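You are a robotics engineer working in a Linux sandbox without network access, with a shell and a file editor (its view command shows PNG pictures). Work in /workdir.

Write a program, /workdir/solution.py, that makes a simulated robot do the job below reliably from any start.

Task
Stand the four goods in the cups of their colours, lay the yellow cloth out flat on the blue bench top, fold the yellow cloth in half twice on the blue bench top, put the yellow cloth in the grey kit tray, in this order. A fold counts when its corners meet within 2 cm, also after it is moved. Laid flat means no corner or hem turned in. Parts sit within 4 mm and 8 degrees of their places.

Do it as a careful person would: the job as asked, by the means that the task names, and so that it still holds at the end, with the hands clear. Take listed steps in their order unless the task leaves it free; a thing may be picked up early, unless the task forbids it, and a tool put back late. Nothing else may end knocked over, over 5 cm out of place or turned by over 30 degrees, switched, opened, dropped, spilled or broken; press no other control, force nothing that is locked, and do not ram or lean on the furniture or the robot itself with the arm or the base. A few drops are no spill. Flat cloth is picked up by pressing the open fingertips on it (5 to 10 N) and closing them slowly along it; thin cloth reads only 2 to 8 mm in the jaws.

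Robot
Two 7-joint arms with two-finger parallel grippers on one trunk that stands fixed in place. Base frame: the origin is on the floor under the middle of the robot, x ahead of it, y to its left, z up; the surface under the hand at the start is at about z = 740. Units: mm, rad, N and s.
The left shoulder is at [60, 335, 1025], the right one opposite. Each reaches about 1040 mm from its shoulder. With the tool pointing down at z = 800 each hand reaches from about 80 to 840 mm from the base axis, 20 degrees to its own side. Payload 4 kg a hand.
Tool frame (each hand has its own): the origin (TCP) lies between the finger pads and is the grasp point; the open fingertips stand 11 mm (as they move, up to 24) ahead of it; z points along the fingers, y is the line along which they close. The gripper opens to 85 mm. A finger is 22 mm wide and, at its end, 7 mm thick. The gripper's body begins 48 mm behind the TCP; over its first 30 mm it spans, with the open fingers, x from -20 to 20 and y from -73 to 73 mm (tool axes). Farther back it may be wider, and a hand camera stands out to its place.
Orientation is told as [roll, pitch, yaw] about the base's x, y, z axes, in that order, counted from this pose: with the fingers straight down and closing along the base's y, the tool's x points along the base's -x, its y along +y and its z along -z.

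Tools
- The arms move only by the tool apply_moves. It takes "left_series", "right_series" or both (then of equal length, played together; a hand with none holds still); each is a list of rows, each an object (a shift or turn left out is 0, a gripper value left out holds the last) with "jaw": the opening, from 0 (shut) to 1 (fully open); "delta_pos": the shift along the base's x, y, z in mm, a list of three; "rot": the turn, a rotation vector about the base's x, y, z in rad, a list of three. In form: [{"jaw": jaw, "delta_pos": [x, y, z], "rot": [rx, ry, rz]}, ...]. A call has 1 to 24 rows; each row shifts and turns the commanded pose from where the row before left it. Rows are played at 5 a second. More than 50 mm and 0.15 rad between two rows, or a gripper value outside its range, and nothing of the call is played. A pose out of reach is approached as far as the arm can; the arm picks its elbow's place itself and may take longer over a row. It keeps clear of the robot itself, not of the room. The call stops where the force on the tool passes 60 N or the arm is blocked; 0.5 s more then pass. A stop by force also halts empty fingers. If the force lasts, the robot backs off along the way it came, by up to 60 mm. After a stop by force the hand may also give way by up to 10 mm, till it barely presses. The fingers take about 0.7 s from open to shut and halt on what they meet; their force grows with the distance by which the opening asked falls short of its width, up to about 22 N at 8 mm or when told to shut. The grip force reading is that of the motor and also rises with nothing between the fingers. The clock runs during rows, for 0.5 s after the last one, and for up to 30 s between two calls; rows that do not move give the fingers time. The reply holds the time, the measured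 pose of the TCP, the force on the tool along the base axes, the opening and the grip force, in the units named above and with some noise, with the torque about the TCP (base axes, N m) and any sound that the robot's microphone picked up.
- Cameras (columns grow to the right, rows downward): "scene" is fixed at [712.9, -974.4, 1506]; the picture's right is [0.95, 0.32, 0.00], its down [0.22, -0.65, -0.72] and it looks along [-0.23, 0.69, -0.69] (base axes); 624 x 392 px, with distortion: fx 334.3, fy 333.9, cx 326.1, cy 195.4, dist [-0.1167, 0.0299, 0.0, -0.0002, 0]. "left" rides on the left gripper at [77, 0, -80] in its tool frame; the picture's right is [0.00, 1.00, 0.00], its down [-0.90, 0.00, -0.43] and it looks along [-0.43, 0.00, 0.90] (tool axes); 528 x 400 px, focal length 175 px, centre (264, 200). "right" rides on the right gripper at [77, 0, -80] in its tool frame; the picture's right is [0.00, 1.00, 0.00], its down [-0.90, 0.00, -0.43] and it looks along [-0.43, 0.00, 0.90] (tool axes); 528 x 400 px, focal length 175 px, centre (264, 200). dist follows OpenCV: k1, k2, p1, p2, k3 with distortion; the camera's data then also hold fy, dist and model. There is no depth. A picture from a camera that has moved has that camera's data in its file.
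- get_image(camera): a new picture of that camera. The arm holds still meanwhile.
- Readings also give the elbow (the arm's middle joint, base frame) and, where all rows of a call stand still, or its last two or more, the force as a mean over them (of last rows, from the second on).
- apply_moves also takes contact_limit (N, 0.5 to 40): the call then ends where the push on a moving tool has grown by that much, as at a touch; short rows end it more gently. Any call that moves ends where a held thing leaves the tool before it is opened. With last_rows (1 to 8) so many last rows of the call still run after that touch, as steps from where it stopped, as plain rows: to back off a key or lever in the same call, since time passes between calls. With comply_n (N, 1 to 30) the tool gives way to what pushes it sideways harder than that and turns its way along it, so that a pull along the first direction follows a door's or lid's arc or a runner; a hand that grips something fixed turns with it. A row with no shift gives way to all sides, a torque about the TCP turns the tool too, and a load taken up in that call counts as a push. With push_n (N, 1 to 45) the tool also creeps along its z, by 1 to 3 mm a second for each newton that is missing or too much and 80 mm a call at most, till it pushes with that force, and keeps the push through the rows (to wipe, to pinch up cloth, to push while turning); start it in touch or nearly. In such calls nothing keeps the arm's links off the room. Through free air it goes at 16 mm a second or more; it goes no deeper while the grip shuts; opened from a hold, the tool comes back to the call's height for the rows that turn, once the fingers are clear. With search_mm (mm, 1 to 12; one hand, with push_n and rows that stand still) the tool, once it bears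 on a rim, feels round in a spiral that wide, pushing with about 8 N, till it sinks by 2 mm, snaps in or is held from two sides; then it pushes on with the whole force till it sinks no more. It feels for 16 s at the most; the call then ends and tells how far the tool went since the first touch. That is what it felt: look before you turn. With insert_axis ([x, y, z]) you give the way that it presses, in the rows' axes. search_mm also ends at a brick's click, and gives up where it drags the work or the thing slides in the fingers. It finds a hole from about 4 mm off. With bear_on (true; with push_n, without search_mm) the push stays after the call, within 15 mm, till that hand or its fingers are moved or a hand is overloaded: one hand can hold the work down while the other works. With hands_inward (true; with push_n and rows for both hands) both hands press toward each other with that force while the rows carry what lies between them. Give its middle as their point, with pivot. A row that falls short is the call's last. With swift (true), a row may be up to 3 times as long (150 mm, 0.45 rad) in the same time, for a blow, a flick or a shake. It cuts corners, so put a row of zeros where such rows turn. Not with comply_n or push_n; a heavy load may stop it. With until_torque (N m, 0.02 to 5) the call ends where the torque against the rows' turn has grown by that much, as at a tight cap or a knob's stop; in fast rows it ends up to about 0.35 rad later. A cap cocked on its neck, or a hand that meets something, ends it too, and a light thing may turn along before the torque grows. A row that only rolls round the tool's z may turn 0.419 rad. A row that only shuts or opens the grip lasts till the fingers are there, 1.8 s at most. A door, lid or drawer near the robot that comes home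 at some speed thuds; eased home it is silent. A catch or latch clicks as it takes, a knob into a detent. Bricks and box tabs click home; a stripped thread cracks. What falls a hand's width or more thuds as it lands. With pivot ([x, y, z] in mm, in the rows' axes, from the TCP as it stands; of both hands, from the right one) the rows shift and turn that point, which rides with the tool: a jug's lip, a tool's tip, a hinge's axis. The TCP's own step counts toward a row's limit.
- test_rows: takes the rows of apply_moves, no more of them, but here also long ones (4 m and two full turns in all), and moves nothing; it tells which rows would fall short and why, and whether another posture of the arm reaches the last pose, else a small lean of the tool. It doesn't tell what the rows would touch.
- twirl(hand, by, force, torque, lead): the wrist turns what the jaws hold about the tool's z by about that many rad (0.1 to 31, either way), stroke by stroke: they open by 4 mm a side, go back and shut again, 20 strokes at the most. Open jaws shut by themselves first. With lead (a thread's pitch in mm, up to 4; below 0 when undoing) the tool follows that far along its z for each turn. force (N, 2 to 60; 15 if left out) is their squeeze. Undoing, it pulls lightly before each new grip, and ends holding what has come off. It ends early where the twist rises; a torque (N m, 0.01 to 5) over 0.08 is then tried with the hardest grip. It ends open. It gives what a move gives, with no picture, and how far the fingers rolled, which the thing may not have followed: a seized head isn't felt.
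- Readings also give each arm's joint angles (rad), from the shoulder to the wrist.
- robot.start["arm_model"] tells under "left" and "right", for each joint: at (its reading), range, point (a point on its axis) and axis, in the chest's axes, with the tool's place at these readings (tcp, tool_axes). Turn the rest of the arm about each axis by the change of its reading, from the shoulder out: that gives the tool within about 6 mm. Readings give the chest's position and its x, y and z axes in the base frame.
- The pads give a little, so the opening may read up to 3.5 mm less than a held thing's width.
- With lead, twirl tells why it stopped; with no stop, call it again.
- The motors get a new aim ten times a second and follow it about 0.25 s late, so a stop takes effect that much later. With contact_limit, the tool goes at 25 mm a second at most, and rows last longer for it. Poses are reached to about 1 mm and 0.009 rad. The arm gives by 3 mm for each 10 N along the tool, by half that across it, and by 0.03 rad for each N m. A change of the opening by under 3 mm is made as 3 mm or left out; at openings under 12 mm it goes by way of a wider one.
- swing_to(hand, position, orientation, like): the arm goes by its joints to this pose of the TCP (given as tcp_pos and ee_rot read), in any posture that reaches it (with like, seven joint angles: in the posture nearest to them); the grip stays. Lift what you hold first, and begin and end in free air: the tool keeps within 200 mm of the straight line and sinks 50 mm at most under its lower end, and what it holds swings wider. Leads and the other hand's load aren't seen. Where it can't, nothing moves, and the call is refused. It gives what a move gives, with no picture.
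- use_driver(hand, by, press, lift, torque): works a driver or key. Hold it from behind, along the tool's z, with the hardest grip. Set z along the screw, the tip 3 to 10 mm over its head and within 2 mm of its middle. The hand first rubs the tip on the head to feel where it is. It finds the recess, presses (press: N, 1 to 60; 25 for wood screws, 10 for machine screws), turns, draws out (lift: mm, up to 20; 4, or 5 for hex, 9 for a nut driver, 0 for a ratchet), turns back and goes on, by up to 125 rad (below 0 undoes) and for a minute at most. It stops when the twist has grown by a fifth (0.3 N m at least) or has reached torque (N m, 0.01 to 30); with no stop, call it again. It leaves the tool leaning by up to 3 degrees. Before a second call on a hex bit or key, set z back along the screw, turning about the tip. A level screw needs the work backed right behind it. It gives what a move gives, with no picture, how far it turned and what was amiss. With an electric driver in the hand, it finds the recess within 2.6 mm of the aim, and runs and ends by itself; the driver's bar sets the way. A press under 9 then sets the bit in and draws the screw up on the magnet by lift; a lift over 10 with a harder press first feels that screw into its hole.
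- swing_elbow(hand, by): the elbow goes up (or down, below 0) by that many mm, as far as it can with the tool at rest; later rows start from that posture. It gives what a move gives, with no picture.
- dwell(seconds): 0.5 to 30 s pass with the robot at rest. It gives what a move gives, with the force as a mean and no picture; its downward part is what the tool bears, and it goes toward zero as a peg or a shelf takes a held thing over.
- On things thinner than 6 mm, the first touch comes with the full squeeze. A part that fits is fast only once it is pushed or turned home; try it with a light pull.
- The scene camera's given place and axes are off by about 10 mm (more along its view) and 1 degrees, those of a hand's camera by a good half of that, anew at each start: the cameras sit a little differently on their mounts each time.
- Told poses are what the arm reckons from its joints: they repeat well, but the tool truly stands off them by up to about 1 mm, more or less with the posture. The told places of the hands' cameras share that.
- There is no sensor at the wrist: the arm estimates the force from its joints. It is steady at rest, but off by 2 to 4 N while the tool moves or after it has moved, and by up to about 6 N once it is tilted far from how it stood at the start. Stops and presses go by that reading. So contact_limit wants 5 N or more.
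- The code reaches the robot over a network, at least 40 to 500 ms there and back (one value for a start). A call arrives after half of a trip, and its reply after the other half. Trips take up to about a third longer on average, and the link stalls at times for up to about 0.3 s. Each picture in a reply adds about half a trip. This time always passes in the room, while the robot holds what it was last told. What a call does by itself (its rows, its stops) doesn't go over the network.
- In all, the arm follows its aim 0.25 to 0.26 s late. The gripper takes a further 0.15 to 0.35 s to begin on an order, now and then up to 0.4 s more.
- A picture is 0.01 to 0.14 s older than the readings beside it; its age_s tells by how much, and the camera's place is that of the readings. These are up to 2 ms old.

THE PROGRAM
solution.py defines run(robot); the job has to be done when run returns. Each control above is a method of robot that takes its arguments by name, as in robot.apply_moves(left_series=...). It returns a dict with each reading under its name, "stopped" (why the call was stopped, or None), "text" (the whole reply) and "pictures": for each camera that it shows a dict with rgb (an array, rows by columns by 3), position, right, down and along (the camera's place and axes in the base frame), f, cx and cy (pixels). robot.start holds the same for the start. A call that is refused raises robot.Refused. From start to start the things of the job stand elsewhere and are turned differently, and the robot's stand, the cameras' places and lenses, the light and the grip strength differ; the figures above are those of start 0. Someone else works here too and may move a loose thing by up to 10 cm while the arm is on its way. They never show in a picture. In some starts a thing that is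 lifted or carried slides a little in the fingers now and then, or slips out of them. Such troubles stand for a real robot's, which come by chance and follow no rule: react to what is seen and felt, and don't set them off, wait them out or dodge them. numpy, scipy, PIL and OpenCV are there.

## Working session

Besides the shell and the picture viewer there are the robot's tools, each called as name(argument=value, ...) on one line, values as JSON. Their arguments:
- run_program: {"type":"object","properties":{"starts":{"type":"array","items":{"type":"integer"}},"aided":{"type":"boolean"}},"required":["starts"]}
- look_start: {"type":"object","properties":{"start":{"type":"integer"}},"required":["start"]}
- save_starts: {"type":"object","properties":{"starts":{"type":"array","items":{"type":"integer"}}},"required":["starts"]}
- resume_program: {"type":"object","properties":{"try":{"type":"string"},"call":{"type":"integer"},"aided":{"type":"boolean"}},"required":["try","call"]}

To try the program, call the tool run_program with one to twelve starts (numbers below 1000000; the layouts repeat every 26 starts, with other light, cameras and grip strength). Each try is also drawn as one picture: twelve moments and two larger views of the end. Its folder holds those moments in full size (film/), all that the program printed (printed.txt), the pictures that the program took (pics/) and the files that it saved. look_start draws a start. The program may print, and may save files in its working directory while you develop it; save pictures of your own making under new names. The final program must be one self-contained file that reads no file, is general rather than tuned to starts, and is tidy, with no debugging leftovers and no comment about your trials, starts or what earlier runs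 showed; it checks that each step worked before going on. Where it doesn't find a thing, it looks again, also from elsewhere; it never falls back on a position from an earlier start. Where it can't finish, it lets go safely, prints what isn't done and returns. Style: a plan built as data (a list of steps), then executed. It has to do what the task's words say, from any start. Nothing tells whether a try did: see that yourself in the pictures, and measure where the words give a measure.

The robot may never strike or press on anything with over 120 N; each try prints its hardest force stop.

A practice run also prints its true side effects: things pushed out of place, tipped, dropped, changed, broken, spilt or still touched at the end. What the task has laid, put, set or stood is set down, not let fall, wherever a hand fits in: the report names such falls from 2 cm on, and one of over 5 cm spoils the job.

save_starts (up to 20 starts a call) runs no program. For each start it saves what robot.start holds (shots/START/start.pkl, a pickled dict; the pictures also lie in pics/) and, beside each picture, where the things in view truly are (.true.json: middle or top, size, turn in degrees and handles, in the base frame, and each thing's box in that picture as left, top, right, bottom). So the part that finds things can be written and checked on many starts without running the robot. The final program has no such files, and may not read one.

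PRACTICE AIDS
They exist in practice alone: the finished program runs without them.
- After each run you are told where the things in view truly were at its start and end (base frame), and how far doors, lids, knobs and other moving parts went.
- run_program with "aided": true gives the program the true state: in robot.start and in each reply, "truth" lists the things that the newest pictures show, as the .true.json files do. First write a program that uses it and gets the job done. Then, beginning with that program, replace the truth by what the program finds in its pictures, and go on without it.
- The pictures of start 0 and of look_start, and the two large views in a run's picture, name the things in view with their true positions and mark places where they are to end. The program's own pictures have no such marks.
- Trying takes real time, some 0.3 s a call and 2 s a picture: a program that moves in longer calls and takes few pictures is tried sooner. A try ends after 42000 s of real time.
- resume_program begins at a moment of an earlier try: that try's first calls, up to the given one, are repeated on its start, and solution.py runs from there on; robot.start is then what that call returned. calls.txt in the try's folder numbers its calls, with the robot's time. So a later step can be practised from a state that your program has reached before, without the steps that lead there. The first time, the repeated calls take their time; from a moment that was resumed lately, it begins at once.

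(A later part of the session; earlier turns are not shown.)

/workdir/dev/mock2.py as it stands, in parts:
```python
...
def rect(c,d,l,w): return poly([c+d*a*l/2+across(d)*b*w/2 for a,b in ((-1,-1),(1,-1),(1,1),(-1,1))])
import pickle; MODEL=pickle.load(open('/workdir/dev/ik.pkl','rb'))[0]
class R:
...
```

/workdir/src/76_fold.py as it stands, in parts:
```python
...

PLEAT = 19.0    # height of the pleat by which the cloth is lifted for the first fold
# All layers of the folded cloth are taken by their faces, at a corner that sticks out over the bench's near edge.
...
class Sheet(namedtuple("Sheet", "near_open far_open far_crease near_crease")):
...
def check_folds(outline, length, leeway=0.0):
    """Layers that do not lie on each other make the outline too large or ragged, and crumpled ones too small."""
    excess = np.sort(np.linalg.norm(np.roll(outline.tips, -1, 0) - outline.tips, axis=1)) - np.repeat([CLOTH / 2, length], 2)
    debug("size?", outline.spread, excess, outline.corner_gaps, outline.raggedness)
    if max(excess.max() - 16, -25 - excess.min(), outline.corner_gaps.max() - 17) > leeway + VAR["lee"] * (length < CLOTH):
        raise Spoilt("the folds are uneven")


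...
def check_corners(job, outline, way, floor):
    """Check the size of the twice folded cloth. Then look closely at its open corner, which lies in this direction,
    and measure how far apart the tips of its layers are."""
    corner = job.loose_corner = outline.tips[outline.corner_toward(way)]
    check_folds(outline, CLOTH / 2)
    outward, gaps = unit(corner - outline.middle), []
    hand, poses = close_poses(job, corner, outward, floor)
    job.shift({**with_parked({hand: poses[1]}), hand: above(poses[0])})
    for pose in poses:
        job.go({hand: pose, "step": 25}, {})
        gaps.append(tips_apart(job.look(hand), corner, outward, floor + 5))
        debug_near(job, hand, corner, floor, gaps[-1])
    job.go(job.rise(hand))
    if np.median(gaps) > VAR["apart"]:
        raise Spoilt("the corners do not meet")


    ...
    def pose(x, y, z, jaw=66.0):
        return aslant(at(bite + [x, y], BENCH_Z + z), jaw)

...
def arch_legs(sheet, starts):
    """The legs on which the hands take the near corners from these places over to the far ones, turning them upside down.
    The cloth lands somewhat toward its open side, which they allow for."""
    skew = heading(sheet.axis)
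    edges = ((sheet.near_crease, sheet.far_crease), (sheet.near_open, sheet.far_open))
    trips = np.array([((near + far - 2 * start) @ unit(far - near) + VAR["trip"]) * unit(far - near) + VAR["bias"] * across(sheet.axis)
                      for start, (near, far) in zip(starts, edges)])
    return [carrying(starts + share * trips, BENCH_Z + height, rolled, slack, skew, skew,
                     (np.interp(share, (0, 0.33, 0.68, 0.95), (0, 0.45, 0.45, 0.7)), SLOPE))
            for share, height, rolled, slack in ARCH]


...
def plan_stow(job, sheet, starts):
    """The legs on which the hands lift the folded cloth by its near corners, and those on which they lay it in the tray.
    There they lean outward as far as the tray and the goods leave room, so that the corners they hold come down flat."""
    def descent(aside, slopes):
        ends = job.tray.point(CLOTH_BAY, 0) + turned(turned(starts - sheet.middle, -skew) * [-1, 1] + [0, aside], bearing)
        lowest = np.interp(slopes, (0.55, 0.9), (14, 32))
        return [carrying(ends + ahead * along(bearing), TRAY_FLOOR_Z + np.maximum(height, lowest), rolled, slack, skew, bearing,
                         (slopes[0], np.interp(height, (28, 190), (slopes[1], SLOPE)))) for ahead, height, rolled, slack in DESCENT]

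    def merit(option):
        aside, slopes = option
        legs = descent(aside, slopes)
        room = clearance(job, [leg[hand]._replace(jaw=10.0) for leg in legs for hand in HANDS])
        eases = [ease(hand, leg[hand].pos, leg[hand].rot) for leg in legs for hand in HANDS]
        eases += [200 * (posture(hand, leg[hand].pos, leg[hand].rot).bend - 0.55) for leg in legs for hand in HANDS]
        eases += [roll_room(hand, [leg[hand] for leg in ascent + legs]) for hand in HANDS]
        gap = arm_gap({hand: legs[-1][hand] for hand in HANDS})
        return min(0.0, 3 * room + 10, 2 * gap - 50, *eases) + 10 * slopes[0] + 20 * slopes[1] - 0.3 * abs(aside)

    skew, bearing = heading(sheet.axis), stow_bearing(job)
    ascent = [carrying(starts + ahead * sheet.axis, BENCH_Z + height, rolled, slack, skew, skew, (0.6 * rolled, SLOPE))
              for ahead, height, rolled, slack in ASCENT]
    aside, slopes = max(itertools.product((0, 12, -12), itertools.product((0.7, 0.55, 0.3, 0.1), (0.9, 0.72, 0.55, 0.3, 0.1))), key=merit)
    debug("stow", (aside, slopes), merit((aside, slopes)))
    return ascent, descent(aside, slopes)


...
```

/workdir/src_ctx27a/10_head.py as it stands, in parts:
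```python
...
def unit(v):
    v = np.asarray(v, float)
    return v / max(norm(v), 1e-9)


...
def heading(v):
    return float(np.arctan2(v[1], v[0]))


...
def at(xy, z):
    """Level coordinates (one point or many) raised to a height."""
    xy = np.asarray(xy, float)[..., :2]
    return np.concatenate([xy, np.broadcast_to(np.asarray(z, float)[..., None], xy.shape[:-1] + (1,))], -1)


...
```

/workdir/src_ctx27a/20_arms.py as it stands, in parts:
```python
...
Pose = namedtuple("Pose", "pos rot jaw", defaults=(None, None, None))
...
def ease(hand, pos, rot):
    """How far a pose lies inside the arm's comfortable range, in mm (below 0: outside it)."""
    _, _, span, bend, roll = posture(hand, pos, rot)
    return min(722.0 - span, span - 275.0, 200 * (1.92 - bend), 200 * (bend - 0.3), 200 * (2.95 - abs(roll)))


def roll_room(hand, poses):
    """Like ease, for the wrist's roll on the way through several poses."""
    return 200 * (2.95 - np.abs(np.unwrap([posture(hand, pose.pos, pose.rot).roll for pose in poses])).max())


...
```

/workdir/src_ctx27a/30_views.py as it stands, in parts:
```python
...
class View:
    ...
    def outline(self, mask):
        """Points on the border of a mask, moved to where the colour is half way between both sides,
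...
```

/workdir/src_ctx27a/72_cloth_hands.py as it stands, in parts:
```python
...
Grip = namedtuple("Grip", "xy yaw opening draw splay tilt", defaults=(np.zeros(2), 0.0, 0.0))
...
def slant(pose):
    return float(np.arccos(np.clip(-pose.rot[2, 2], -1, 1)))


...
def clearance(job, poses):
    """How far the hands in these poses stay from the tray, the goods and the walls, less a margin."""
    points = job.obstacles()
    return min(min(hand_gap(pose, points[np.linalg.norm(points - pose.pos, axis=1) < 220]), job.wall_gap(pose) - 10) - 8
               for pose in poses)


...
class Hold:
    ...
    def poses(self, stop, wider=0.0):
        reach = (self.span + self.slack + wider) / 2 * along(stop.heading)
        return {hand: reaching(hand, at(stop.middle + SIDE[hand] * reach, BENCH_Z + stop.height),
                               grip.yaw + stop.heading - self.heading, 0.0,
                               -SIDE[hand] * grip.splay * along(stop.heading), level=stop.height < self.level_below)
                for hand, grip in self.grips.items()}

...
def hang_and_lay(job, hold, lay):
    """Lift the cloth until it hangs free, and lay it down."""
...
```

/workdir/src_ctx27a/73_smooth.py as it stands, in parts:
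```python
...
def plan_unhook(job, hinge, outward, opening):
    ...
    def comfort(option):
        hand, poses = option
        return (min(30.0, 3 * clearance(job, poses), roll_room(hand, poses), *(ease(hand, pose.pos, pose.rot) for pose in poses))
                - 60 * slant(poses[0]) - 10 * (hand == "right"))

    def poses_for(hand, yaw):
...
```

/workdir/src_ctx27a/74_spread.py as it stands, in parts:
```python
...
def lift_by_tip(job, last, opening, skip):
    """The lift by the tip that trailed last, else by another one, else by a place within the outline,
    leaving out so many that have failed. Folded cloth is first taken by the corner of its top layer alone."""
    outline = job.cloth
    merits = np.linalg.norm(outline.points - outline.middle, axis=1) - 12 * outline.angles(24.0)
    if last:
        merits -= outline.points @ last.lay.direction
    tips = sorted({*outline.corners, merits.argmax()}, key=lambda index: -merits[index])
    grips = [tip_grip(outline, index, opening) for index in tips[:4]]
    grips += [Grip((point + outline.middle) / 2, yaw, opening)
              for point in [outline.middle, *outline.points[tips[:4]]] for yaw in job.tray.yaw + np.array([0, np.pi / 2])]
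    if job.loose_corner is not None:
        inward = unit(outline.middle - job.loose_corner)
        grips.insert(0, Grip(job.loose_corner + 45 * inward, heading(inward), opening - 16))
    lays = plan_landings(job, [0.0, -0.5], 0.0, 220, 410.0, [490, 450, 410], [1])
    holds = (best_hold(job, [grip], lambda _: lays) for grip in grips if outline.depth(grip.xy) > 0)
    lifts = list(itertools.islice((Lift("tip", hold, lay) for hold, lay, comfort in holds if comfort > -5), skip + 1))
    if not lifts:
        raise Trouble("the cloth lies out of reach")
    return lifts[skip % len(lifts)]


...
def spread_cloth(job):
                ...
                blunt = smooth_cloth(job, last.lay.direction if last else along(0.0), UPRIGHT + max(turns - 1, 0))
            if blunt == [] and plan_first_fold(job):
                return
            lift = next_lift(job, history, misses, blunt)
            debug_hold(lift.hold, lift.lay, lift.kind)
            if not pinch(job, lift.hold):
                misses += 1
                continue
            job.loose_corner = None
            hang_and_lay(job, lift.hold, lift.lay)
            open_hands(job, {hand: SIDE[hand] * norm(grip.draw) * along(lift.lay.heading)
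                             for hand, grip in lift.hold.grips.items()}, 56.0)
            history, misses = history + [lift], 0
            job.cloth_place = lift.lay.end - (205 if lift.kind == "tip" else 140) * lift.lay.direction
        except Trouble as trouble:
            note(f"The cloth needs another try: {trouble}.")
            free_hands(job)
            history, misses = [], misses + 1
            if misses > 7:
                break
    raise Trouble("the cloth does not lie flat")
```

```bash
cd /workdir && cat > /tmp/e.py <<'EOF'
import sys; sys.path.insert(0,'/workdir/dev'); from ed import Ed
with Ed('src/74_spread.py') as e:
    e.rep('''    if job.loose_corner is not None:
        inward = unit(outline.middle - job.loose_corner)
        grips.insert(0, Grip(job.loose_corner + 45 * inward, heading(inward), opening - 16))
''','''    if job.loose_corner is not None and outline.spread < 0.33:
        inward = unit(outline.middle - job.loose_corner)
        grips = [Grip(job.loose_corner + inset * inward, heading(inward), opening - 12) for inset in (45, 70, 95)] + grips
''')
    e.rep('''            job.loose_corner = None
            hang_and_lay(job, lift.hold, lift.lay)
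''','''            hang_and_lay(job, lift.hold, lift.lay)
''')
    e.rep("            history, misses = history + [lift], 0\n","            history, misses, job.loose_corner = history + [lift], 0, None\n")
with Ed('src/76_fold.py') as e:
    e.rep('VAR["trip"]','4'); e.rep('VAR["bias"]','11'); e.rep('VAR["lee"]','8'); e.rep('VAR["apart"]','MEETING')
    e.rep("0.3 * abs(aside)","0.3 * abs(aside - 8)"); e.rep("(0, 12, -12)","(8, 0, 16)")
    e.rep("PLEAT = 19.0 ","MEETING = 17.5  # the corners may appear this far apart, which keeps a margin under the 20 mm allowed\nPLEAT = 19.0 ")
with Ed('src/73_smooth.py') as e:
    e.rep('''        return (min(30.0, 3 * clearance(job, poses), roll_room(hand, poses), *(ease(hand, pose.pos, pose.rot) for pose in poses))
                - 60 * slant(poses[0]) - 10 * (hand == "right"))
''','''        room = clearance(job, poses + [Pose(poses[1].pos + at(20 * outward, 0.0), poses[1].rot, 20.0)])
        return (min(30.0, 3 * room, roll_room(hand, poses), *(ease(hand, pose.pos, pose.rot) for pose in poses))
                - 60 * slant(poses[0]) - 10 * (hand == "right"))
''')
EOF
python3 /tmp/e.py; cat src/10_head.py src/20_arms.py src/30_views.py
```

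```text
"""Stand four goods in their cups, spread a cloth, fold it twice and lay it in the tray.

Lengths are in mm and angles in rad, in the robot's base frame unless said otherwise.
The job is the list PLAN at the end of this file; run() works through it.
"""
import contextlib
import itertools
from collections import namedtuple
from functools import cached_property

import cv2
import numpy as np
from scipy.ndimage import gaussian_filter1d, map_coordinates, minimum_filter1d
from scipy.optimize import least_squares
from scipy.spatial.transform import Rotation

HANDS = ("left", "right")
SIDE = {"left": 1.0, "right": -1.0}
UP = np.array([0.0, 0.0, 1.0])
BENCH_Z = 740.0


class Trouble(Exception):
    """A step cannot go on as planned."""


class Spoilt(Trouble):
    """The cloth has lost its shape and has to be spread anew."""


def note(*words):
    """Tell how the job is going."""
    print(*words)


def norm(v):
    return float(np.linalg.norm(v))


def unit(v):
    v = np.asarray(v, float)
    return v / max(norm(v), 1e-9)


def wrap(angle):
    return (angle + np.pi) % (2 * np.pi) - np.pi


def heading(v):
    return float(np.arctan2(v[1], v[0]))


def along(angle):
    return np.array([np.cos(angle), np.sin(angle)])


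def across(v):
    """A level vector turned a quarter turn to the left."""
    return np.array([-v[1], v[0]])


def turned(v, angle):
    """Level vectors (one or many) turned to the left."""
    return np.asarray(v, float) @ np.array([along(angle), across(along(angle))])


def at(xy, z):
    """Level coordinates (one point or many) raised to a height."""
    xy = np.asarray(xy, float)[..., :2]
    return np.concatenate([xy, np.broadcast_to(np.asarray(z, float)[..., None], xy.shape[:-1] + (1,))], -1)


def turn(rotvec):
    return Rotation.from_rotvec(rotvec).as_matrix()
# ---------------------------------------------------------------- arms

FINGERS_DOWN = np.diag([-1.0, 1.0, -1.0])
JAW_MAX = 85.0
UPPER_ARM, FOREARM, WRIST_TO_TCP = 421.0, 314.0, 309.5
CAMERA_PLACE = np.array([77.0, 0.0, -80.0])    # in tool axes
SHOULDER = {hand: np.array([60.0, 335.0 * SIDE[hand], 1025.0]) for hand in HANDS}

Pose = namedtuple("Pose", "pos rot jaw", defaults=(None, None, None))
Posture = namedtuple("Posture", "elbow wrist span bend roll")


def fingertip(opening):
    """How far the fingertips stand ahead of the TCP; they swing forward as they shut."""
    return np.sqrt(57.5 ** 2 - (opening / 2 - 5.5) ** 2) - 33.0


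def tool(yaw, pitch=0.0, lean=(0.0, 0.0)):
    """Tool axes: pitched about the closing line, turned by yaw, then leant so that the fingers
    point toward the level vector lean, by its length."""
    return turn([lean[1], -lean[0], 0.0]) @ turn(UP * yaw) @ turn([0.0, pitch, 0.0]) @ FINGERS_DOWN


def yaw_of(rot):
    return heading(rot[:, 1]) - np.pi / 2


def posture(hand, pos, rot):
    """Roughly how the arm stands at a pose, with the elbow up."""
    wrist = pos - WRIST_TO_TCP * rot[:, 2] - SHOULDER[hand]
    span = min(norm(wrist), UPPER_ARM + FOREARM - 1.0)
    out = unit(wrist)
    ahead = (span ** 2 + UPPER_ARM ** 2 - FOREARM ** 2) / (2 * span)
    elbow = ahead * out + np.sqrt(max(UPPER_ARM ** 2 - ahead ** 2, 0.0)) * unit(UP - out * out[2])
    forearm = unit(span * out - elbow)
    hinge = unit(np.cross(forearm, rot[:, 2]))
    roll = np.arctan2(-SIDE[hand] * hinge @ rot[:, 0], -hinge @ rot[:, 1])
    bend = np.arccos(np.clip(forearm @ rot[:, 2], -1, 1))
    return Posture(SHOULDER[hand] + elbow, SHOULDER[hand] + wrist, norm(wrist), float(bend), float(roll))


def ease(hand, pos, rot):
    """How far a pose lies inside the arm's comfortable range, in mm (below 0: outside it)."""
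    _, _, span, bend, roll = posture(hand, pos, rot)
    return min(722.0 - span, span - 275.0, 200 * (1.92 - bend), 200 * (bend - 0.3), 200 * (2.95 - abs(roll)))


def roll_room(hand, poses):
    """Like ease, for the wrist's roll on the way through several poses."""
    return 200 * (2.95 - np.abs(np.unwrap([posture(hand, pose.pos, pose.rot).roll for pose in poses])).max())


def arm_gap(poses):
    """Roughly the least distance between the two arms."""
    balls = []
    for hand, pose in poses.items():
        elbow, wrist = posture(hand, pose.pos, pose.rot)[:2]
        middles = np.r_[np.linspace(pose.pos - 60 * pose.rot[:, 2], wrist, 7), np.linspace(wrist, elbow, 8),
                        pose.pos + np.array([[75.0, 0, -87], [62, 0, -150]]) @ pose.rot.T]
        balls.append((middles, np.r_[60, 60, 60, 62, 66, 70, 70, [60] * 8, 36, 45]))
    (a, radii_a), (b, radii_b) = balls
    return float((np.linalg.norm(a[:, None] - b, axis=2) - radii_a[:, None] - radii_b).min())


def drawn_in(hand, pose):
    """The pose moved level toward the shoulder as far as the arm's length requires."""
    wrist = pose.pos - WRIST_TO_TCP * pose.rot[:, 2] - SHOULDER[hand]
    excess = norm(wrist[:2]) - np.sqrt(max(728.0 ** 2 - wrist[2] ** 2, 0.0))
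    return pose._replace(pos=pose.pos - max(excess, 0.0) * unit(at(wrist, 0.0)))


class Chain:
    """One arm's joints. It follows a path with the least joint motion, so its elbow wanders."""

    def __init__(self, model, chest):
        self.at, self.ranges, self.points, self.axes, self.tcp = (np.array(model[key], float)
                                                                  for key in ("at", "range", "point", "axis", "tcp"))
        self.chest = np.array(chest, float)

    def frames(self, joints):
        """A point on each joint's axis, these axes, and the TCP."""
        rot, shift, points, axes = np.eye(3), self.chest, [], []
        for point, axis, own in zip(self.points, self.axes, turn(self.axes * (joints - self.at)[:, None])):
            points.append(rot @ point + shift)
            axes.append(rot @ axis)
            rot = rot @ own
            shift = points[-1] - rot @ point
        return np.array(points), np.array(axes), rot @ self.tcp + shift

    def after(self, joints, row):
        """The joints after a row."""
        for _ in range(3):
            points, axes, tcp = self.frames(joints)
            jacobian = np.c_[np.cross(axes, tcp - points) / 1000, axes]
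            twist = np.r_[np.divide(row["delta_pos"], 1000), row["rot"]] / 3
            joints = joints + jacobian @ np.linalg.solve(jacobian.T @ jacobian + 1e-5 * np.eye(6), twist)
        return joints

    def strays(self, joints, wall):
        """Whether the elbow should be brought back to its highest place: near the side wall, a joint's end or a straight wrist,
        or when it has swung far, the hand is in free air and the upper arm would not then stand upright."""
        points, _, tcp = self.frames(joints)
        elbow, out = points[3] - points[1], unit(points[5] - points[1])
        aside = elbow - (elbow @ out) * out
        top = unit(UP - out * out[2])
        highest, swivel = elbow - aside + norm(aside) * top, np.arccos(np.clip(unit(aside) @ top, -1, 1))
        if points[3][1] > wall - 85 and elbow[1] > highest[1] + 20:
            return True
        if (np.abs(self.ranges - joints[:, None]).min() < 0.1 or joints[5] < 0.35) and swivel > 0.15:
            return True
        return swivel > 0.35 and norm(aside) > 90 and tcp[2] > BENCH_Z + 85 and highest[:2] @ unit(out[:2]) > 110


class Arms:
    """Moves the hands along straight legs between absolute poses and keeps the latest readings."""

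    def __init__(self, robot):
        self.robot = robot
        self.state = robot.start
        self.chains = {hand: Chain(self.state["arm_model"][hand], self.state["chest position"]) for hand in HANDS}
        self.side_wall = np.inf
        self.cramped = set(filter(self.contorted, HANDS))

    def contorted(self, hand):
        """Whether the arm's shoulder or wrist is bent the wrong way, so that it would soon come to a joint's end."""
        joints = self.state[hand + "_joint angles"]
        return joints[5] < 0 or joints[1] < 0 and abs(joints[0]) > 1.5

    def pos(self, hand):
        return np.array(self.state[hand + "_tcp_pos"], float)

    def rot(self, hand):
        return Rotation.from_euler("xyz", self.state[hand + "_ee_rot"]).as_matrix() @ FINGERS_DOWN

    def opening(self, hand):
        return float(self.state[hand + "_gripper_width"])

    def tip(self, hand):
        return self.pos(hand) + self.rot(hand)[:, 2] * fingertip(self.opening(hand))

    def force(self, hand):
        return np.array(self.state.get(hand + "_mean force", self.state[hand + "_contact_force"]), float)

    def call(self, control, **arguments):
        try:
            self.state = getattr(self.robot, control)(**arguments)
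        except self.robot.Refused as refusal:
            raise Trouble(f"{control} was refused: {refusal}") from refusal
        return self.state

    @staticmethod
    def _turns(hand, start, goal, joint):
        """Split a change of orientation into a roll about the tool's axis, taken the way round that
        the last joint allows from its present angle, and a tilt."""
        tilt = np.cross(start.rot[:, 2], goal.rot[:, 2])
        tilt = unit(tilt) * np.arctan2(norm(tilt), start.rot[:, 2] @ goal.rot[:, 2])
        rest = start.rot.T @ turn(-tilt) @ goal.rot
        roll = np.arctan2(rest[1, 0], rest[0, 0])
        if abs(roll) > 0.7:
            change = posture(hand, goal.pos, goal.rot).roll - joint
            roll += 2 * np.pi * np.round((SIDE[hand] * change - roll) / (2 * np.pi))
        return roll, tilt

    def trace(self, legs):
        """The poses, row by row, of legs given as dicts: hand -> Pose, 'step' (mm a row), 'rows' (at least)."""
        hands = [hand for hand in HANDS if any(hand in leg for leg in legs)]
        path = {hand: [Pose(self.pos(hand), self.rot(hand))] for hand in hands}
        joints = {hand: self.state[hand + "_joint angles"][6] for hand in hands}
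        for leg in legs:
            count, changes = leg.get("rows", 1), {}
            for hand in hands:
                start, goal = path[hand][-1], leg.get(hand, Pose())
                goal = Pose(start.pos if goal.pos is None else np.asarray(goal.pos, float),
                            start.rot if goal.rot is None else goal.rot, goal.jaw)
                roll, tilt = self._turns(hand, start, goal, joints[hand])
                changes[hand] = start, goal, roll, tilt
                count = max(count, int(np.ceil(norm(goal.pos - start.pos) / leg.get("step", 48.0))),
                            int(np.ceil(np.hypot(roll, norm(tilt)) / 0.145)))
            for count in itertools.count(count):
                rows = {hand: [drawn_in(hand, Pose(start.pos + share * (goal.pos - start.pos),
                                                   turn(share * tilt) @ start.rot @ turn(UP * share * roll), goal.jaw))
                               for share in np.arange(1, count + 1) / count]
                        for hand, (start, goal, roll, tilt) in changes.items()}
                if all(norm(a.pos - b.pos) < 49.5 for h in hands for a, b in zip(path[h][-1:] + rows[h], rows[h])):
                    break
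            for hand in hands:
                path[hand] += rows[hand]
                joints[hand] = np.unwrap([joints[hand]] + [posture(hand, pose.pos, pose.rot).roll for pose in rows[hand]])[-1]
        return path

    def _steady_rows(self, hand, rows, least):
        """How many of the rows, and at least so many, can be played before the elbow strays."""
        joints = np.array(self.state[hand + "_joint angles"], float)
        for count, row in enumerate(rows):
            if count >= least and self.chains[hand].strays(joints, self.side_wall):
                return count
            joints = self.chains[hand].after(joints, row)
        return len(rows)

    def move(self, *legs, **options):
        """Play the legs, and raise the elbows on the way where they stray. Returns why the robot stopped
        or fell short, or None."""
        series = {}
        for hand, poses in self.trace(legs).items():
            rows = series[hand] = []
            for before, after in zip(poses, poses[1:]):
                rows.append({"delta_pos": (after.pos - before.pos).tolist(),
                             "rot": Rotation.from_matrix(after.rot @ before.rot.T).as_rotvec().tolist()})
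                if after.jaw is not None:
                    rows[-1]["jaw"] = float(np.clip(after.jaw / JAW_MAX, 0.0, 1.0))
        least = dict.fromkeys(series, 24 if options else 1)
        while total := len(next(iter(series.values()))):
            size = int(np.ceil(total / np.ceil(total / 24)))
            steady = {hand: self._steady_rows(hand, rows[:size], least[hand]) for hand, rows in series.items()}
            count = min(steady.values())
            reply = self.call("apply_moves", **{hand + "_series": rows[:count] for hand, rows in series.items()}, **options)
            short = [key for key in reply if "out of reach" in key]
            self.cramped |= {hand for hand in series if any(hand in key for key in short) or self.contorted(hand)
                             or "blocked" in (reply["stopped"] or "")}
            if reply["stopped"] or short:
                return reply["stopped"] or short[0]
            for hand in series:
                if steady[hand] < min(size, count + 3):
                    if self.call("swing_elbow", hand=hand, by=200.0)["stopped"]:
                        return self.state["stopped"]
                    least[hand] = 2 if norm(np.subtract(self.state[hand + "_elbow"], reply[hand + "_elbow"])) > 10 else 8
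                series[hand] = series[hand][count:]
        return None
# ---------------------------------------------------------------- pictures

BENCH_COLOUR = np.array([88.0, 116.0, 142.0])
# Hue (degrees), half width of the hue band, least saturation.
HUES = {"red": (1, 12, 0.42), "orange": (24, 10, 0.45), "yellow": (52, 16, 0.3), "teal": (180, 15, 0.5),
        "blue": (210, 12, 0.24), "purple": (263, 24, 0.38)}


def sample(image, pixels):
    """Bilinear values of a picture or mask at (column, row) positions."""
    where = [pixels[..., 1], pixels[..., 0]]
    if image.ndim == 3:
        return np.stack([sample(image[..., k], pixels) for k in range(image.shape[2])], -1)
    return map_coordinates(image, where, order=1, mode="nearest", output=np.float32)


def disc(radius):
    return cv2.getStructuringElement(cv2.MORPH_ELLIPSE, (2 * radius + 1, 2 * radius + 1))


class Camera:
    """A hand's camera: its told mount, its colour balance and the correction found by calibration
    (shift and turn in its own axes, and the relative error of the focal length)."""

    def __init__(self, picture, tcp):
        self.mount = np.array([picture[k] for k in ("right", "down", "along")]) @ (picture["position"] - tcp)
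        self.fix = np.zeros(7)
        self.gain = np.ones(3, np.float32)

    def balance(self, picture):
        """Scale the colours so that the bench top gets its usual blue."""
        hsv = cv2.cvtColor(picture["rgb"].astype(np.float32) / 255, cv2.COLOR_RGB2HSV)
        bluish = (np.abs(hsv[..., 0] - 210) < 18) & (hsv[..., 1] > 0.17) & (hsv[..., 2] > 0.25)
        if bluish.sum() > 2000:
            bluish &= hsv[..., 1] > 0.75 * np.percentile(hsv[..., 1][bluish], 90)
            self.gain = (BENCH_COLOUR / np.median(picture["rgb"][bluish], 0)).astype(np.float32)


class View:
    """One picture of a hand's camera with the pose it was taken from."""

    def __init__(self, hand, camera, picture, tcp):
        self.hand, self.camera, self.tcp = hand, camera, np.array(tcp, float)
        self.told_axes = np.array([picture[k] for k in ("right", "down", "along")], float)
        self.told_focal, self.centre = picture["f"], np.array([picture["cx"], picture["cy"]], float)
        rgb = picture["rgb"]
        if np.any(picture.get("dist", 0)):
            lens = np.array([[picture["f"], 0, picture["cx"]], [0, picture["fy"], picture["cy"]], [0, 0, 1]])
            square = lens.copy()
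            square[1, 1] = picture["f"]
            rgb = cv2.undistort(rgb, lens, np.asarray(picture["dist"], float), None, square)
        self.rgb = rgb.astype(np.float32) * camera.gain / 255
        self.size = np.array(rgb.shape[1::-1])
        self._masks = {}

    def frame(self, fix=None):
        fix = self.camera.fix if fix is None else fix
        return (self.tcp + (self.camera.mount + fix[:3]) @ self.told_axes,
                turn(-fix[3:6]) @ self.told_axes, self.told_focal * (1 + fix[6]))

    @property
    def eye(self):
        return self.frame()[0]

    def project(self, points, fix=None):
        eye, axes, focal = self.frame(fix)
        local = (points - eye) @ axes.T
        return local[..., :2] / np.maximum(local[..., 2:], 1.0) * focal + self.centre

    def on_level(self, pixels, z, fix=None):
        """Where the rays through pixels meet the level z."""
        eye, axes, focal = self.frame(fix)
        rays = at((np.asarray(pixels, float) - self.centre) / focal, 1.0) @ axes
        return eye[:2] + rays[..., :2] * ((z - eye[2]) / np.minimum(rays[..., 2], -0.02))[..., None]

    def inside(self, pixels, border=2):
        return np.all((pixels >= border) & (pixels <= self.size - 1 - border), -1)

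    @cached_property
    def hsv(self):
        return cv2.cvtColor(cv2.GaussianBlur(self.rgb, (0, 0), 0.7), cv2.COLOR_RGB2HSV)

    def mask(self, colour):
        if colour not in self._masks:
            hue, width, least = HUES[colour]
            h, s, v = cv2.split(self.hsv)
            self._masks[colour] = ((np.abs((h - hue + 180) % 360 - 180) < width) & (s > least)
                                   & (v > (0.2 if colour == "blue" else 0.12))).astype(np.uint8)
        return self._masks[colour]

    @cached_property
    def backdrop(self):
        """Mask of greys that are neither as dark as the fingers nor as light as a label."""
        _, s, v = cv2.split(self.hsv)
        return ((s < 0.3) & (v > 0.14) & (v < 0.5)).astype(np.uint8)

    def fill(self, points, grow=0):
        """Mask of the convex hull of points in space."""
        image = np.zeros(self.size[::-1], np.uint8)
        pixels = np.clip(self.project(points.reshape(-1, 3)), -4000, 4000)
        cv2.fillConvexPoly(image, cv2.convexHull(np.round(pixels * 8).astype(np.int32)), 1, shift=3)
        return cv2.dilate(image, disc(grow)) if grow else image

    def outline(self, mask):
        """Points on the border of a mask, moved to where the colour is half way between both sides,
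        and their outward normals."""
        contours = cv2.findContours(mask, cv2.RETR_EXTERNAL, cv2.CHAIN_APPROX_NONE)[0]
        points = np.concatenate([c[:, 0] for c in contours if len(c) > 8] + [np.zeros((0, 2))]).astype(float)
        points = points[self.inside(points, 5)]
        soft = cv2.GaussianBlur(mask.astype(np.float32), (0, 0), 1.5)
        normals = -np.stack([sample(cv2.Sobel(soft, cv2.CV_32F, *k), points) for k in ((1, 0), (0, 1))], 1)
        normals /= np.linalg.norm(normals, axis=1, keepdims=True) + 1e-6
        steps = np.linspace(-2.5, 3.5, 13)
        colours = sample(self.rgb, points[:, None] + steps[:, None] * normals[:, None])
        colours -= colours.mean(2, keepdims=True)
        contrast = colours[:, :2].mean(1) - colours[:, -2:].mean(1)
        share = np.einsum("nsk,nk->ns", colours - colours[:, -2:].mean(1, keepdims=True), contrast)
        share = np.clip(share / ((contrast ** 2).sum(1, keepdims=True) + 1e-6), 0, 1)
        return points + normals * (steps[0] - 0.25 + 0.5 * share.sum(1))[:, None], normals


def circle(count):
    angles = np.arange(count) * 2 * np.pi / count
    return np.stack([np.cos(angles), np.sin(angles)], 1)
```

```bash
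cd /workdir && cat src/40_scene.py src/45_goods_seen.py
```

```text
# ---------------------------------------------------------------- bench, tray and calibration

TRAY_HALF = np.array([143.0, 108.0])     # along and across the tray
TRAY_FLOOR_Z, TRAY_RIM_Z, CUP_RIM_Z = BENCH_Z + 4, BENCH_Z + 30, BENCH_Z + 24
CUP_ROW, CLOTH_BAY = 106.0, -36.0        # along the tray, from its middle
# Place across the tray and radius of the middle of the rim.
CUPS = {"purple": (-81.1, 16.7), "red": (-24.1, 23.7), "orange": (28.9, 14.7), "teal": (78.9, 19.75)}


class Tray(namedtuple("Tray", "x y yaw")):
    def point(self, ahead, left):
        return np.array([self.x, self.y]) + ahead * along(self.yaw) + left * across(along(self.yaw))

    def local(self, points):
        return (np.asarray(points)[..., :2] - [self.x, self.y]) @ np.array([along(self.yaw), across(along(self.yaw))]).T

    def distance(self, points):
        """Level distance to the tray's outer wall, below 0 inside it."""
        over = np.abs(self.local(points)) - TRAY_HALF
        return np.linalg.norm(np.maximum(over, 0), axis=-1) + np.minimum(over.max(-1), 0)

    def cup(self, colour):
        return self.point(CUP_ROW, CUPS[colour][0])


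class Bench(namedtuple("Bench", "near far right left")):
    def margins(self, points):
        """Distances to the four edges, above 0 on the bench."""
        x, y = np.asarray(points)[..., 0], np.asarray(points)[..., 1]
        return np.stack([x - self.near, self.far - x, y - self.right, self.left - y], -1)


def spot_cups(view):
    """Search a whole picture for the row of cups. Returns the rough tray and the pixel of each cup seen."""
    cell, half = 2.0, 230
    origin = view.eye[:2] - cell * half
    grid = origin + cell * np.stack(np.meshgrid(*[np.arange(2 * half)] * 2), -1)
    pixels = view.project(at(grid, CUP_RIM_Z)).astype(np.float32)
    peaks = {}
    for colour, (_, radius) in CUPS.items():
        top = cv2.remap(view.mask(colour) * view.hsv[..., 2] ** 2, pixels, None, cv2.INTER_LINEAR)
        distance = cell * np.hypot(*np.mgrid[-15:16, -15:16])
        rim, hole = np.exp(-0.5 * ((distance - radius) / 2.0) ** 2), distance < 0.6 * radius
        match = cv2.filter2D(top, -1, (rim / rim.sum() - 0.7 * hole / hole.sum()).astype(np.float32))
        rows, columns = np.nonzero((match == cv2.dilate(match, disc(6))) & (match > 0.015))
        order = np.argsort(-match[rows, columns])[:5]
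        peaks[colour] = [(grid[r, c], match[r, c]) for r, c in zip(rows[order], columns[order])]
    best, best_score = None, 0.0
    for first, second in itertools.combinations(CUPS, 2):
        for (a, _), (b, _) in itertools.product(peaks[first], peaks[second]):
            step = (b - a) / (CUPS[second][0] - CUPS[first][0])
            if abs(norm(step) - 1) > 0.13:
                continue
            seen = {colour: (place, match) for colour in CUPS for place, match in peaks[colour]
                    if norm(a + step * (CUPS[colour][0] - CUPS[first][0]) - place) < 7}
            score = sum(np.sqrt(match) for _, match in seen.values())
            if len(seen) >= 3 and score > best_score:
                ahead = -across(unit(step))
                middle = a - step * CUPS[first][0] - CUP_ROW * ahead
                best_score = score
                best = Tray(*middle, heading(ahead)), {c: view.project(at(p, CUP_RIM_Z)) for c, (p, _) in seen.items()}
    return best


def rim_points(view, tray, reach, hidden=0):
    """Pixels on the bright rims of the cups within reach of where they are expected, as (colour, pixels)."""
    steps = np.linspace(-reach, reach, 41)
    found = []
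    for colour, (_, radius) in CUPS.items():
        pixels = view.project(at(tray.cup(colour) + circle(48)[:, None] * (radius + steps)[:, None], CUP_RIM_Z))
        bright = sample(view.rgb.max(2), pixels)
        coloured = sample(view.mask(colour) & (hidden == 0), pixels) > 0.5
        points = []
        for ray, values, ours in zip(pixels, bright, coloured):
            peak = np.argmax(values * ours)
            dim = np.flatnonzero(values < 0.75 * values[peak])
            if ours[peak] and values[peak] > 0.3 and view.inside(ray).all() and len(dim) and dim[0] < peak < dim[-1]:
                span = slice(dim[dim < peak][-1], dim[dim > peak][0])
                points.append(np.average(ray[span], 0, np.maximum(values[span] - 0.75 * values[peak], 0)))
        if len(points) >= 8:
            found.append((colour, np.array(points)))
    return found


def rim_errors(view, tray, rims, fix=None):
    errors = [np.linalg.norm(view.on_level(pixels, CUP_RIM_Z, fix) - tray.cup(colour), axis=1) - CUPS[colour][1]
              for colour, pixels in rims]
    return np.concatenate(errors + [np.zeros(0)])


def refit_tray(view, tray, hidden=0):
    """The tray as a calibrated picture shows it near the given place, or None if its cups are not there.
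    The mask hidden covers what stands in front of the cups."""
    fitted = tray
    for reach in (7.0, 4.5):
        rims = rim_points(view, fitted, reach, hidden)
        prior = np.array(fitted)
        fitted = Tray(*least_squares(lambda p: np.r_[rim_errors(view, Tray(*p), rims), (p - prior) * [0.1, 0.1, 20]], prior,
                                     loss="cauchy", f_scale=0.4, x_scale=[1, 1, 0.01], max_nfev=15).x)
    # A short piece of rim is too little for a new fit, but can confirm the old one.
    for candidate, tolerance, least in ((fitted, 0.9, 22), (tray, 1.6, 12)):
        good = np.abs(rim_errors(view, candidate, rims)) < tolerance
        if good.sum() >= least and good.mean() > 0.6:
            return candidate
    return None


def match_tray(view, tray):
    """Search a picture for the outline of the tray, which has been shifted from the given place."""
    cell, half = 3.0, 125
    offsets = cell * np.stack(np.meshgrid(*[np.arange(-half, half + 1)] * 2), -1)
    pixels = view.project(at(offsets + tray[:2], TRAY_RIM_Z - 4)).astype(np.float32)
    blue, grey = (cv2.remap(mask.astype(np.float32), pixels, None, cv2.INTER_LINEAR)
                  for mask in (view.mask("blue"), view.backdrop))
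    best = (0.0, tray)
    for yaw in tray.yaw + np.arange(-0.8, 0.81, 0.025):
        distance = Tray(0.0, 0.0, yaw).distance(offsets[55:-55, 55:-55])
        outside, inside = (distance > 0) & (distance < 18), (distance < 0) & (distance > -18)
        band = (outside / outside.sum() - inside / inside.sum()).astype(np.float32)
        score = cv2.filter2D(blue - 0.5 * grey, -1, band, borderType=cv2.BORDER_CONSTANT)[75:-75, 75:-75]
        peak = np.unravel_index(score.argmax(), score.shape)
        best = max(best, (score.max(), Tray(*(tray[:2] + offsets[75:-75, 75:-75][peak]), yaw)))
    return best[1] if best[0] > 0.35 else None


def bench_edge_points(view):
    """Pixels on the outer edges of the blue top."""
    blue = cv2.morphologyEx(view.mask("blue"), cv2.MORPH_OPEN, disc(2))
    count, labels, stats, _ = cv2.connectedComponentsWithStats(blue)
    large = np.flatnonzero(stats[1:, cv2.CC_STAT_AREA] > 1500) + 1
    if not len(large):
        return np.zeros((0, 2))
    blue = np.isin(labels, large).astype(np.uint8)
    hull = np.zeros_like(blue)
    cv2.fillConvexPoly(hull, cv2.convexHull(cv2.findNonZero(blue)), 1)
    points, normals = view.outline(blue)
    beyond = points + 4 * normals
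    keep = (sample(hull, beyond) < 0.1) & (sample(view.hsv[..., 2], beyond) > 0.27)
    keep &= sample(view.hsv[..., 1], beyond) < 0.4
    return points[keep][::3]


def rough_bench(views):
    points = np.concatenate([view.on_level(bench_edge_points(view), BENCH_Z) for view in views])
    if len(points) < 30:
        raise Trouble("the bench top was not found")
    low, high = np.percentile(points, [2, 98], axis=0)
    return Bench(low[0], high[0], low[1], high[1])


def calibrate(views, cameras):
    """Fit both cameras' corrections, the bench and the tray to pictures from several poses."""
    bench = rough_bench(views)
    edges = [bench_edge_points(view) for view in views]
    spotted = [spot_cups(view) if view.hand == "right" else None for view in views]
    if not any(spotted):
        raise Trouble("the cups were not found")
    tray = [found[0] for found in spotted if found][-1]
    # Pictures from before a shift of the tray say nothing about its present place.
    spotted = [found if found and norm(found[0].cup("red") - tray.cup("red")) < 30 else None for found in spotted]
    spread = np.array([8, 8, 15, 0.015, 0.015, 0.015, 0.004])
    params = np.r_[cameras["left"].fix, cameras["right"].fix, bench, tray]

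    def errors(p, rims):
        fixes, tray = {"left": p[:7], "right": p[7:14]}, Tray(*p[18:])
        parts = [p[:7] / spread, p[7:14] / spread]
        for view, edge, side, found, rim in zip(views, edges, sides, spotted, rims):
            fix = fixes[view.hand]
            points = view.on_level(edge, BENCH_Z, fix)
            pixel = np.linalg.norm(at(points, BENCH_Z) - view.tcp, axis=1) / 130 + 0.6
            parts.append(0.5 * Bench(*p[14:18]).margins(points)[np.arange(len(edge)), side] / pixel)
            if rim is not None:
                parts.append(rim_errors(view, tray, rim, fix))
            elif found:
                parts += [view.on_level(pixel, CUP_RIM_Z, fix) - tray.cup(c) for c, pixel in found[1].items()]
        return np.concatenate(parts)

    for scale, reach in ((6.0, None), (1.5, None), (0.5, 6.0), (0.3, 4.5)):
        sides = [np.abs(bench.margins(view.on_level(edge, BENCH_Z))).argmin(1) for view, edge in zip(views, edges)]
        rims = [rim_points(view, tray, reach) if reach and found else None for view, found in zip(views, spotted)]
        fit = least_squares(errors, params, args=(rims,), loss="cauchy", f_scale=scale, max_nfev=12,
                            x_scale=np.r_[spread, spread, [5] * 6, 0.02])
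        params = fit.x
        cameras["left"].fix, cameras["right"].fix = params[:7], params[7:14]
        bench, tray = Bench(*params[14:18]), Tray(*params[18:])
    return bench, tray, float(np.mean(np.abs(fit.fun) < 1.0))
# ---------------------------------------------------------------- finding the goods

# Turned shapes as (height, radius): the coloured body, then the head above it, which is light (1) or
# dark (-1). grip: least and greatest height of the TCP above the foot.
Good = namedtuple("Good", "name colour body head tone grip")
GOODS = {good.colour: good for good in (
    Good("keyboard brush", "orange", [(0, 10.2), (2, 11.2), (42, 11.2)], [(42, 11.0), (52, 11.0), (74, 12.0)], -1, (50, 54)),
    Good("swab tube", "purple", [(0, 13.0), (2, 13.5), (78, 13.5)], [(78, 14.5), (92, 14.5)], 1, (54, 62)),
    Good("spray bottle", "teal", [(0, 14.5), (2, 16.6), (68, 16.6), (75, 14.2), (80, 10.5)],
         [(80, 10.0), (93, 10.0), (94, 7.0), (109, 7.0)], 1, (62, 70)),
    Good("air blower", "red", [(0, 16.0), (8, 19.4), (20, 20.4), (40, 20.4), (52, 18.0), (60, 14.5), (66, 7.4)],
         [(66, 6.0), (112, 1.6)], -1, (48, 70)))}


class Placing(namedtuple("Placing", "good foot axis")):
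    """A good in space: the middle of its foot and the direction from there to its top."""

    @property
    def upright(self):
        return self.axis[2] > 0.95

    @property
    def middle(self):
        return self.point(self.good.body[-1][0] / 2)

    def point(self, height):
        return self.foot + np.multiply.outer(height, self.axis)

    def surface(self, profile, count=28):
        heights, radii = np.array(profile, float).T
        first = unit(np.cross(self.axis, UP if abs(self.axis[2]) < 0.7 else [1.0, 0.0, 0.0]))
        ring = circle(count) @ np.array([first, np.cross(self.axis, first)])
        return (self.point(heights)[:, None] + radii[:, None, None] * ring).reshape(-1, 3)

    def cloud(self):
        """Points all over the good."""
        heights, radii = np.array(self.good.body + self.good.head, float).T
        levels = np.linspace(0, heights[-1], int(heights[-1] / 8) + 2)
        return self.surface(list(zip(levels, np.interp(levels, heights, radii))), 12)

    def carried(self, before, after):
        """Where the good is once the hand that holds it has gone from one pose to another."""
        change = after.rot @ before.rot.T
        return Placing(self.good, after.pos + change @ (self.foot - before.pos), change @ self.axis)


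def girth(good):
    return max(radius for _, radius in good.body)


def standing(good, xy, floor=BENCH_Z):
    return Placing(good, at(xy, floor), UP)


def leaning(good, middle, yaw, slope):
    axis = at(along(yaw) * np.cos(slope), np.sin(slope))
    return Placing(good, middle - axis * good.body[-1][0] / 2, axis)


def hull_distance(corners, points):
    """Signed distance in pixels from points to the convex hull of corners, below 0 inside it."""
    hull = corners[cv2.convexHull(corners.astype(np.float32), returnPoints=False)[:, 0]]
    sides = np.roll(hull, -1, 0) - hull
    normals = np.stack([sides[:, 1], -sides[:, 0]], 1) / (np.linalg.norm(sides, axis=1, keepdims=True) + 1e-9)
    return (points @ normals.T - (normals * hull).sum(1)).max(1)


def silhouette(view, placing):
    shape = view.fill(placing.surface(placing.good.body))
    for part in zip(placing.good.head, placing.good.head[1:]):
        shape |= view.fill(placing.surface(part))
    return shape


def bare_share(view, placing):
    """The share of a placing's silhouette that shows bare bench."""
    core = cv2.erode(silhouette(view, placing), disc(1)) > 0
    return float(view.mask("blue")[core].mean()) if core.any() else 1.0


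class Sight:
    """What one picture shows of a good's coloured body, leaving out the cup of the same colour."""

    def __init__(self, view, good, bench, tray):
        self.view, self.good = view, good
        cup = tray.cup(good.colour) + circle(24) * (CUPS[good.colour][1] + 3)
        cup = view.fill(np.array([at(cup, TRAY_FLOOR_Z), at(cup, CUP_RIM_Z)]), 2)
        mask = cv2.morphologyEx(view.mask(good.colour) & ~cup, cv2.MORPH_OPEN, np.ones((3, 3), np.uint8))
        off = bench.margins(view.on_level(np.stack([columns, rows], 1), BENCH_Z + 30)).min(1) < -45
        mask[rows[off], columns[off]] = 0
        if mask.any():
            labels = cv2.connectedComponents(cv2.dilate(mask, disc(16)))[1]
            mask &= labels == np.bincount(labels[mask > 0]).argmax()
        self.mask, self.pixels = mask > 0, np.argwhere(mask)[:, ::-1]
        self.outline, normals = view.outline(mask)
        # Only where the ground shows beyond it is the outline surely the body's own and not a label's.
        beyond = self.outline + 3.5 * normals
        self.sure = sample(view.mask("blue"), beyond) > 0.5
        if self.sure.sum() < 0.25 * len(beyond):
            self.sure |= sample(view.backdrop & ~cup, beyond) > 0.5

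    def __bool__(self):
        return len(self.pixels) >= 25 and len(self.outline) >= 12

    def place(self):
        return self.view.on_level(self.pixels.mean(0), BENCH_Z + 25)

    def errors(self, placing):
        distance = hull_distance(self.view.project(placing.surface(self.good.body)), self.outline)
        return np.where(self.sure | (distance > 0), distance, 0.05 * distance)

    def left_out(self, placing, grow=1):
        """The share of the body's pixels that lie outside a placing."""
        return 1 - self.view.fill(placing.surface(self.good.body), grow)[self.mask].mean()

    def misfit(self, placing):
        return self.left_out(placing) + bare_share(self.view, placing)

    def head_tone(self, placing):
        """How well the picture's brightness at a placing's head suits the good's head."""
        heights = np.linspace(self.good.head[0][0] + 5, self.good.head[-1][0] - 4, 6)
        return self.good.tone * sample(self.view.hsv[..., 2], self.view.project(placing.point(heights))).mean()


def fit_outlines(sights, build, guess, spread):
    """Fit the placing build(params) to the outlines in one or more pictures."""
    params, spread = np.array(guess, float), np.array(spread, float)
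    for scale in (4.0, 0.6):
        params = least_squares(lambda p: np.concatenate([s.errors(build(p)) for s in sights] + [(p - guess) / spread]),
                               params, loss="cauchy", f_scale=scale, x_scale=spread, max_nfev=15).x
    return build(params)


def refit_good(sight, placing):
    """The placing shifted and turned on its level to suit a picture, or None if it does not suit it."""
    def build(params):
        spin = turn(UP * params[2])
        return Placing(placing.good, placing.middle + at(params, 0.0) + spin @ (placing.foot - placing.middle), spin @ placing.axis)

    if not sight:
        return None
    placing = fit_outlines([sight], build, np.zeros(3), [60.0, 60.0, 1.0])
    return placing if sight.misfit(placing) < 0.16 else None


def spot_standing(sight, tray):
    floor = TRAY_FLOOR_Z if tray.distance(sight.place()) < 0 else BENCH_Z
    return refit_good(sight, standing(sight.good, sight.place(), floor))


def locate_good(sights):
    """The good in any attitude, from pictures taken from several sides; or None."""
    good, first = sights[0].good, max(sights, key=lambda sight: len(sight.pixels))
    rays = [unit(at(sight.place(), BENCH_Z + 25) - sight.view.eye) for sight in sights]
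    planes = [np.eye(3) - np.outer(ray, ray) for ray in rays]
    middle = np.linalg.solve(sum(planes), sum(plane @ sight.view.eye for plane, sight in zip(planes, sights)))
    middle[2] = np.clip(middle[2], BENCH_Z + girth(good), BENCH_Z + 70)
    yaw = heading(np.linalg.eigh(np.cov(first.view.on_level(first.pixels, middle[2]).T))[1][:, 1])
    options = []
    for way, slope in ((0.0, 0.0), (np.pi, 0.0), (0.0, 0.7), (np.pi, 0.7), (0.0, np.pi / 2)):
        placing = fit_outlines(sights, lambda p: leaning(good, p[:3], *p[3:]), np.r_[middle, yaw + way, slope],
                               [30.0, 30.0, 15.0, 0.7, 0.3])
        misfit = np.mean([sight.misfit(placing) for sight in sights])
        spread = np.mean(np.concatenate([np.minimum(np.abs(sight.errors(placing)), 3.0)[sight.sure] for sight in sights] + [[0.0]]))
        options.append((misfit + 0.05 * spread - 0.4 * np.mean([sight.head_tone(placing) for sight in sights]), misfit, placing))
    _, misfit, placing = min(options, key=lambda option: option[0])
    return placing if misfit < 0.25 else None
```

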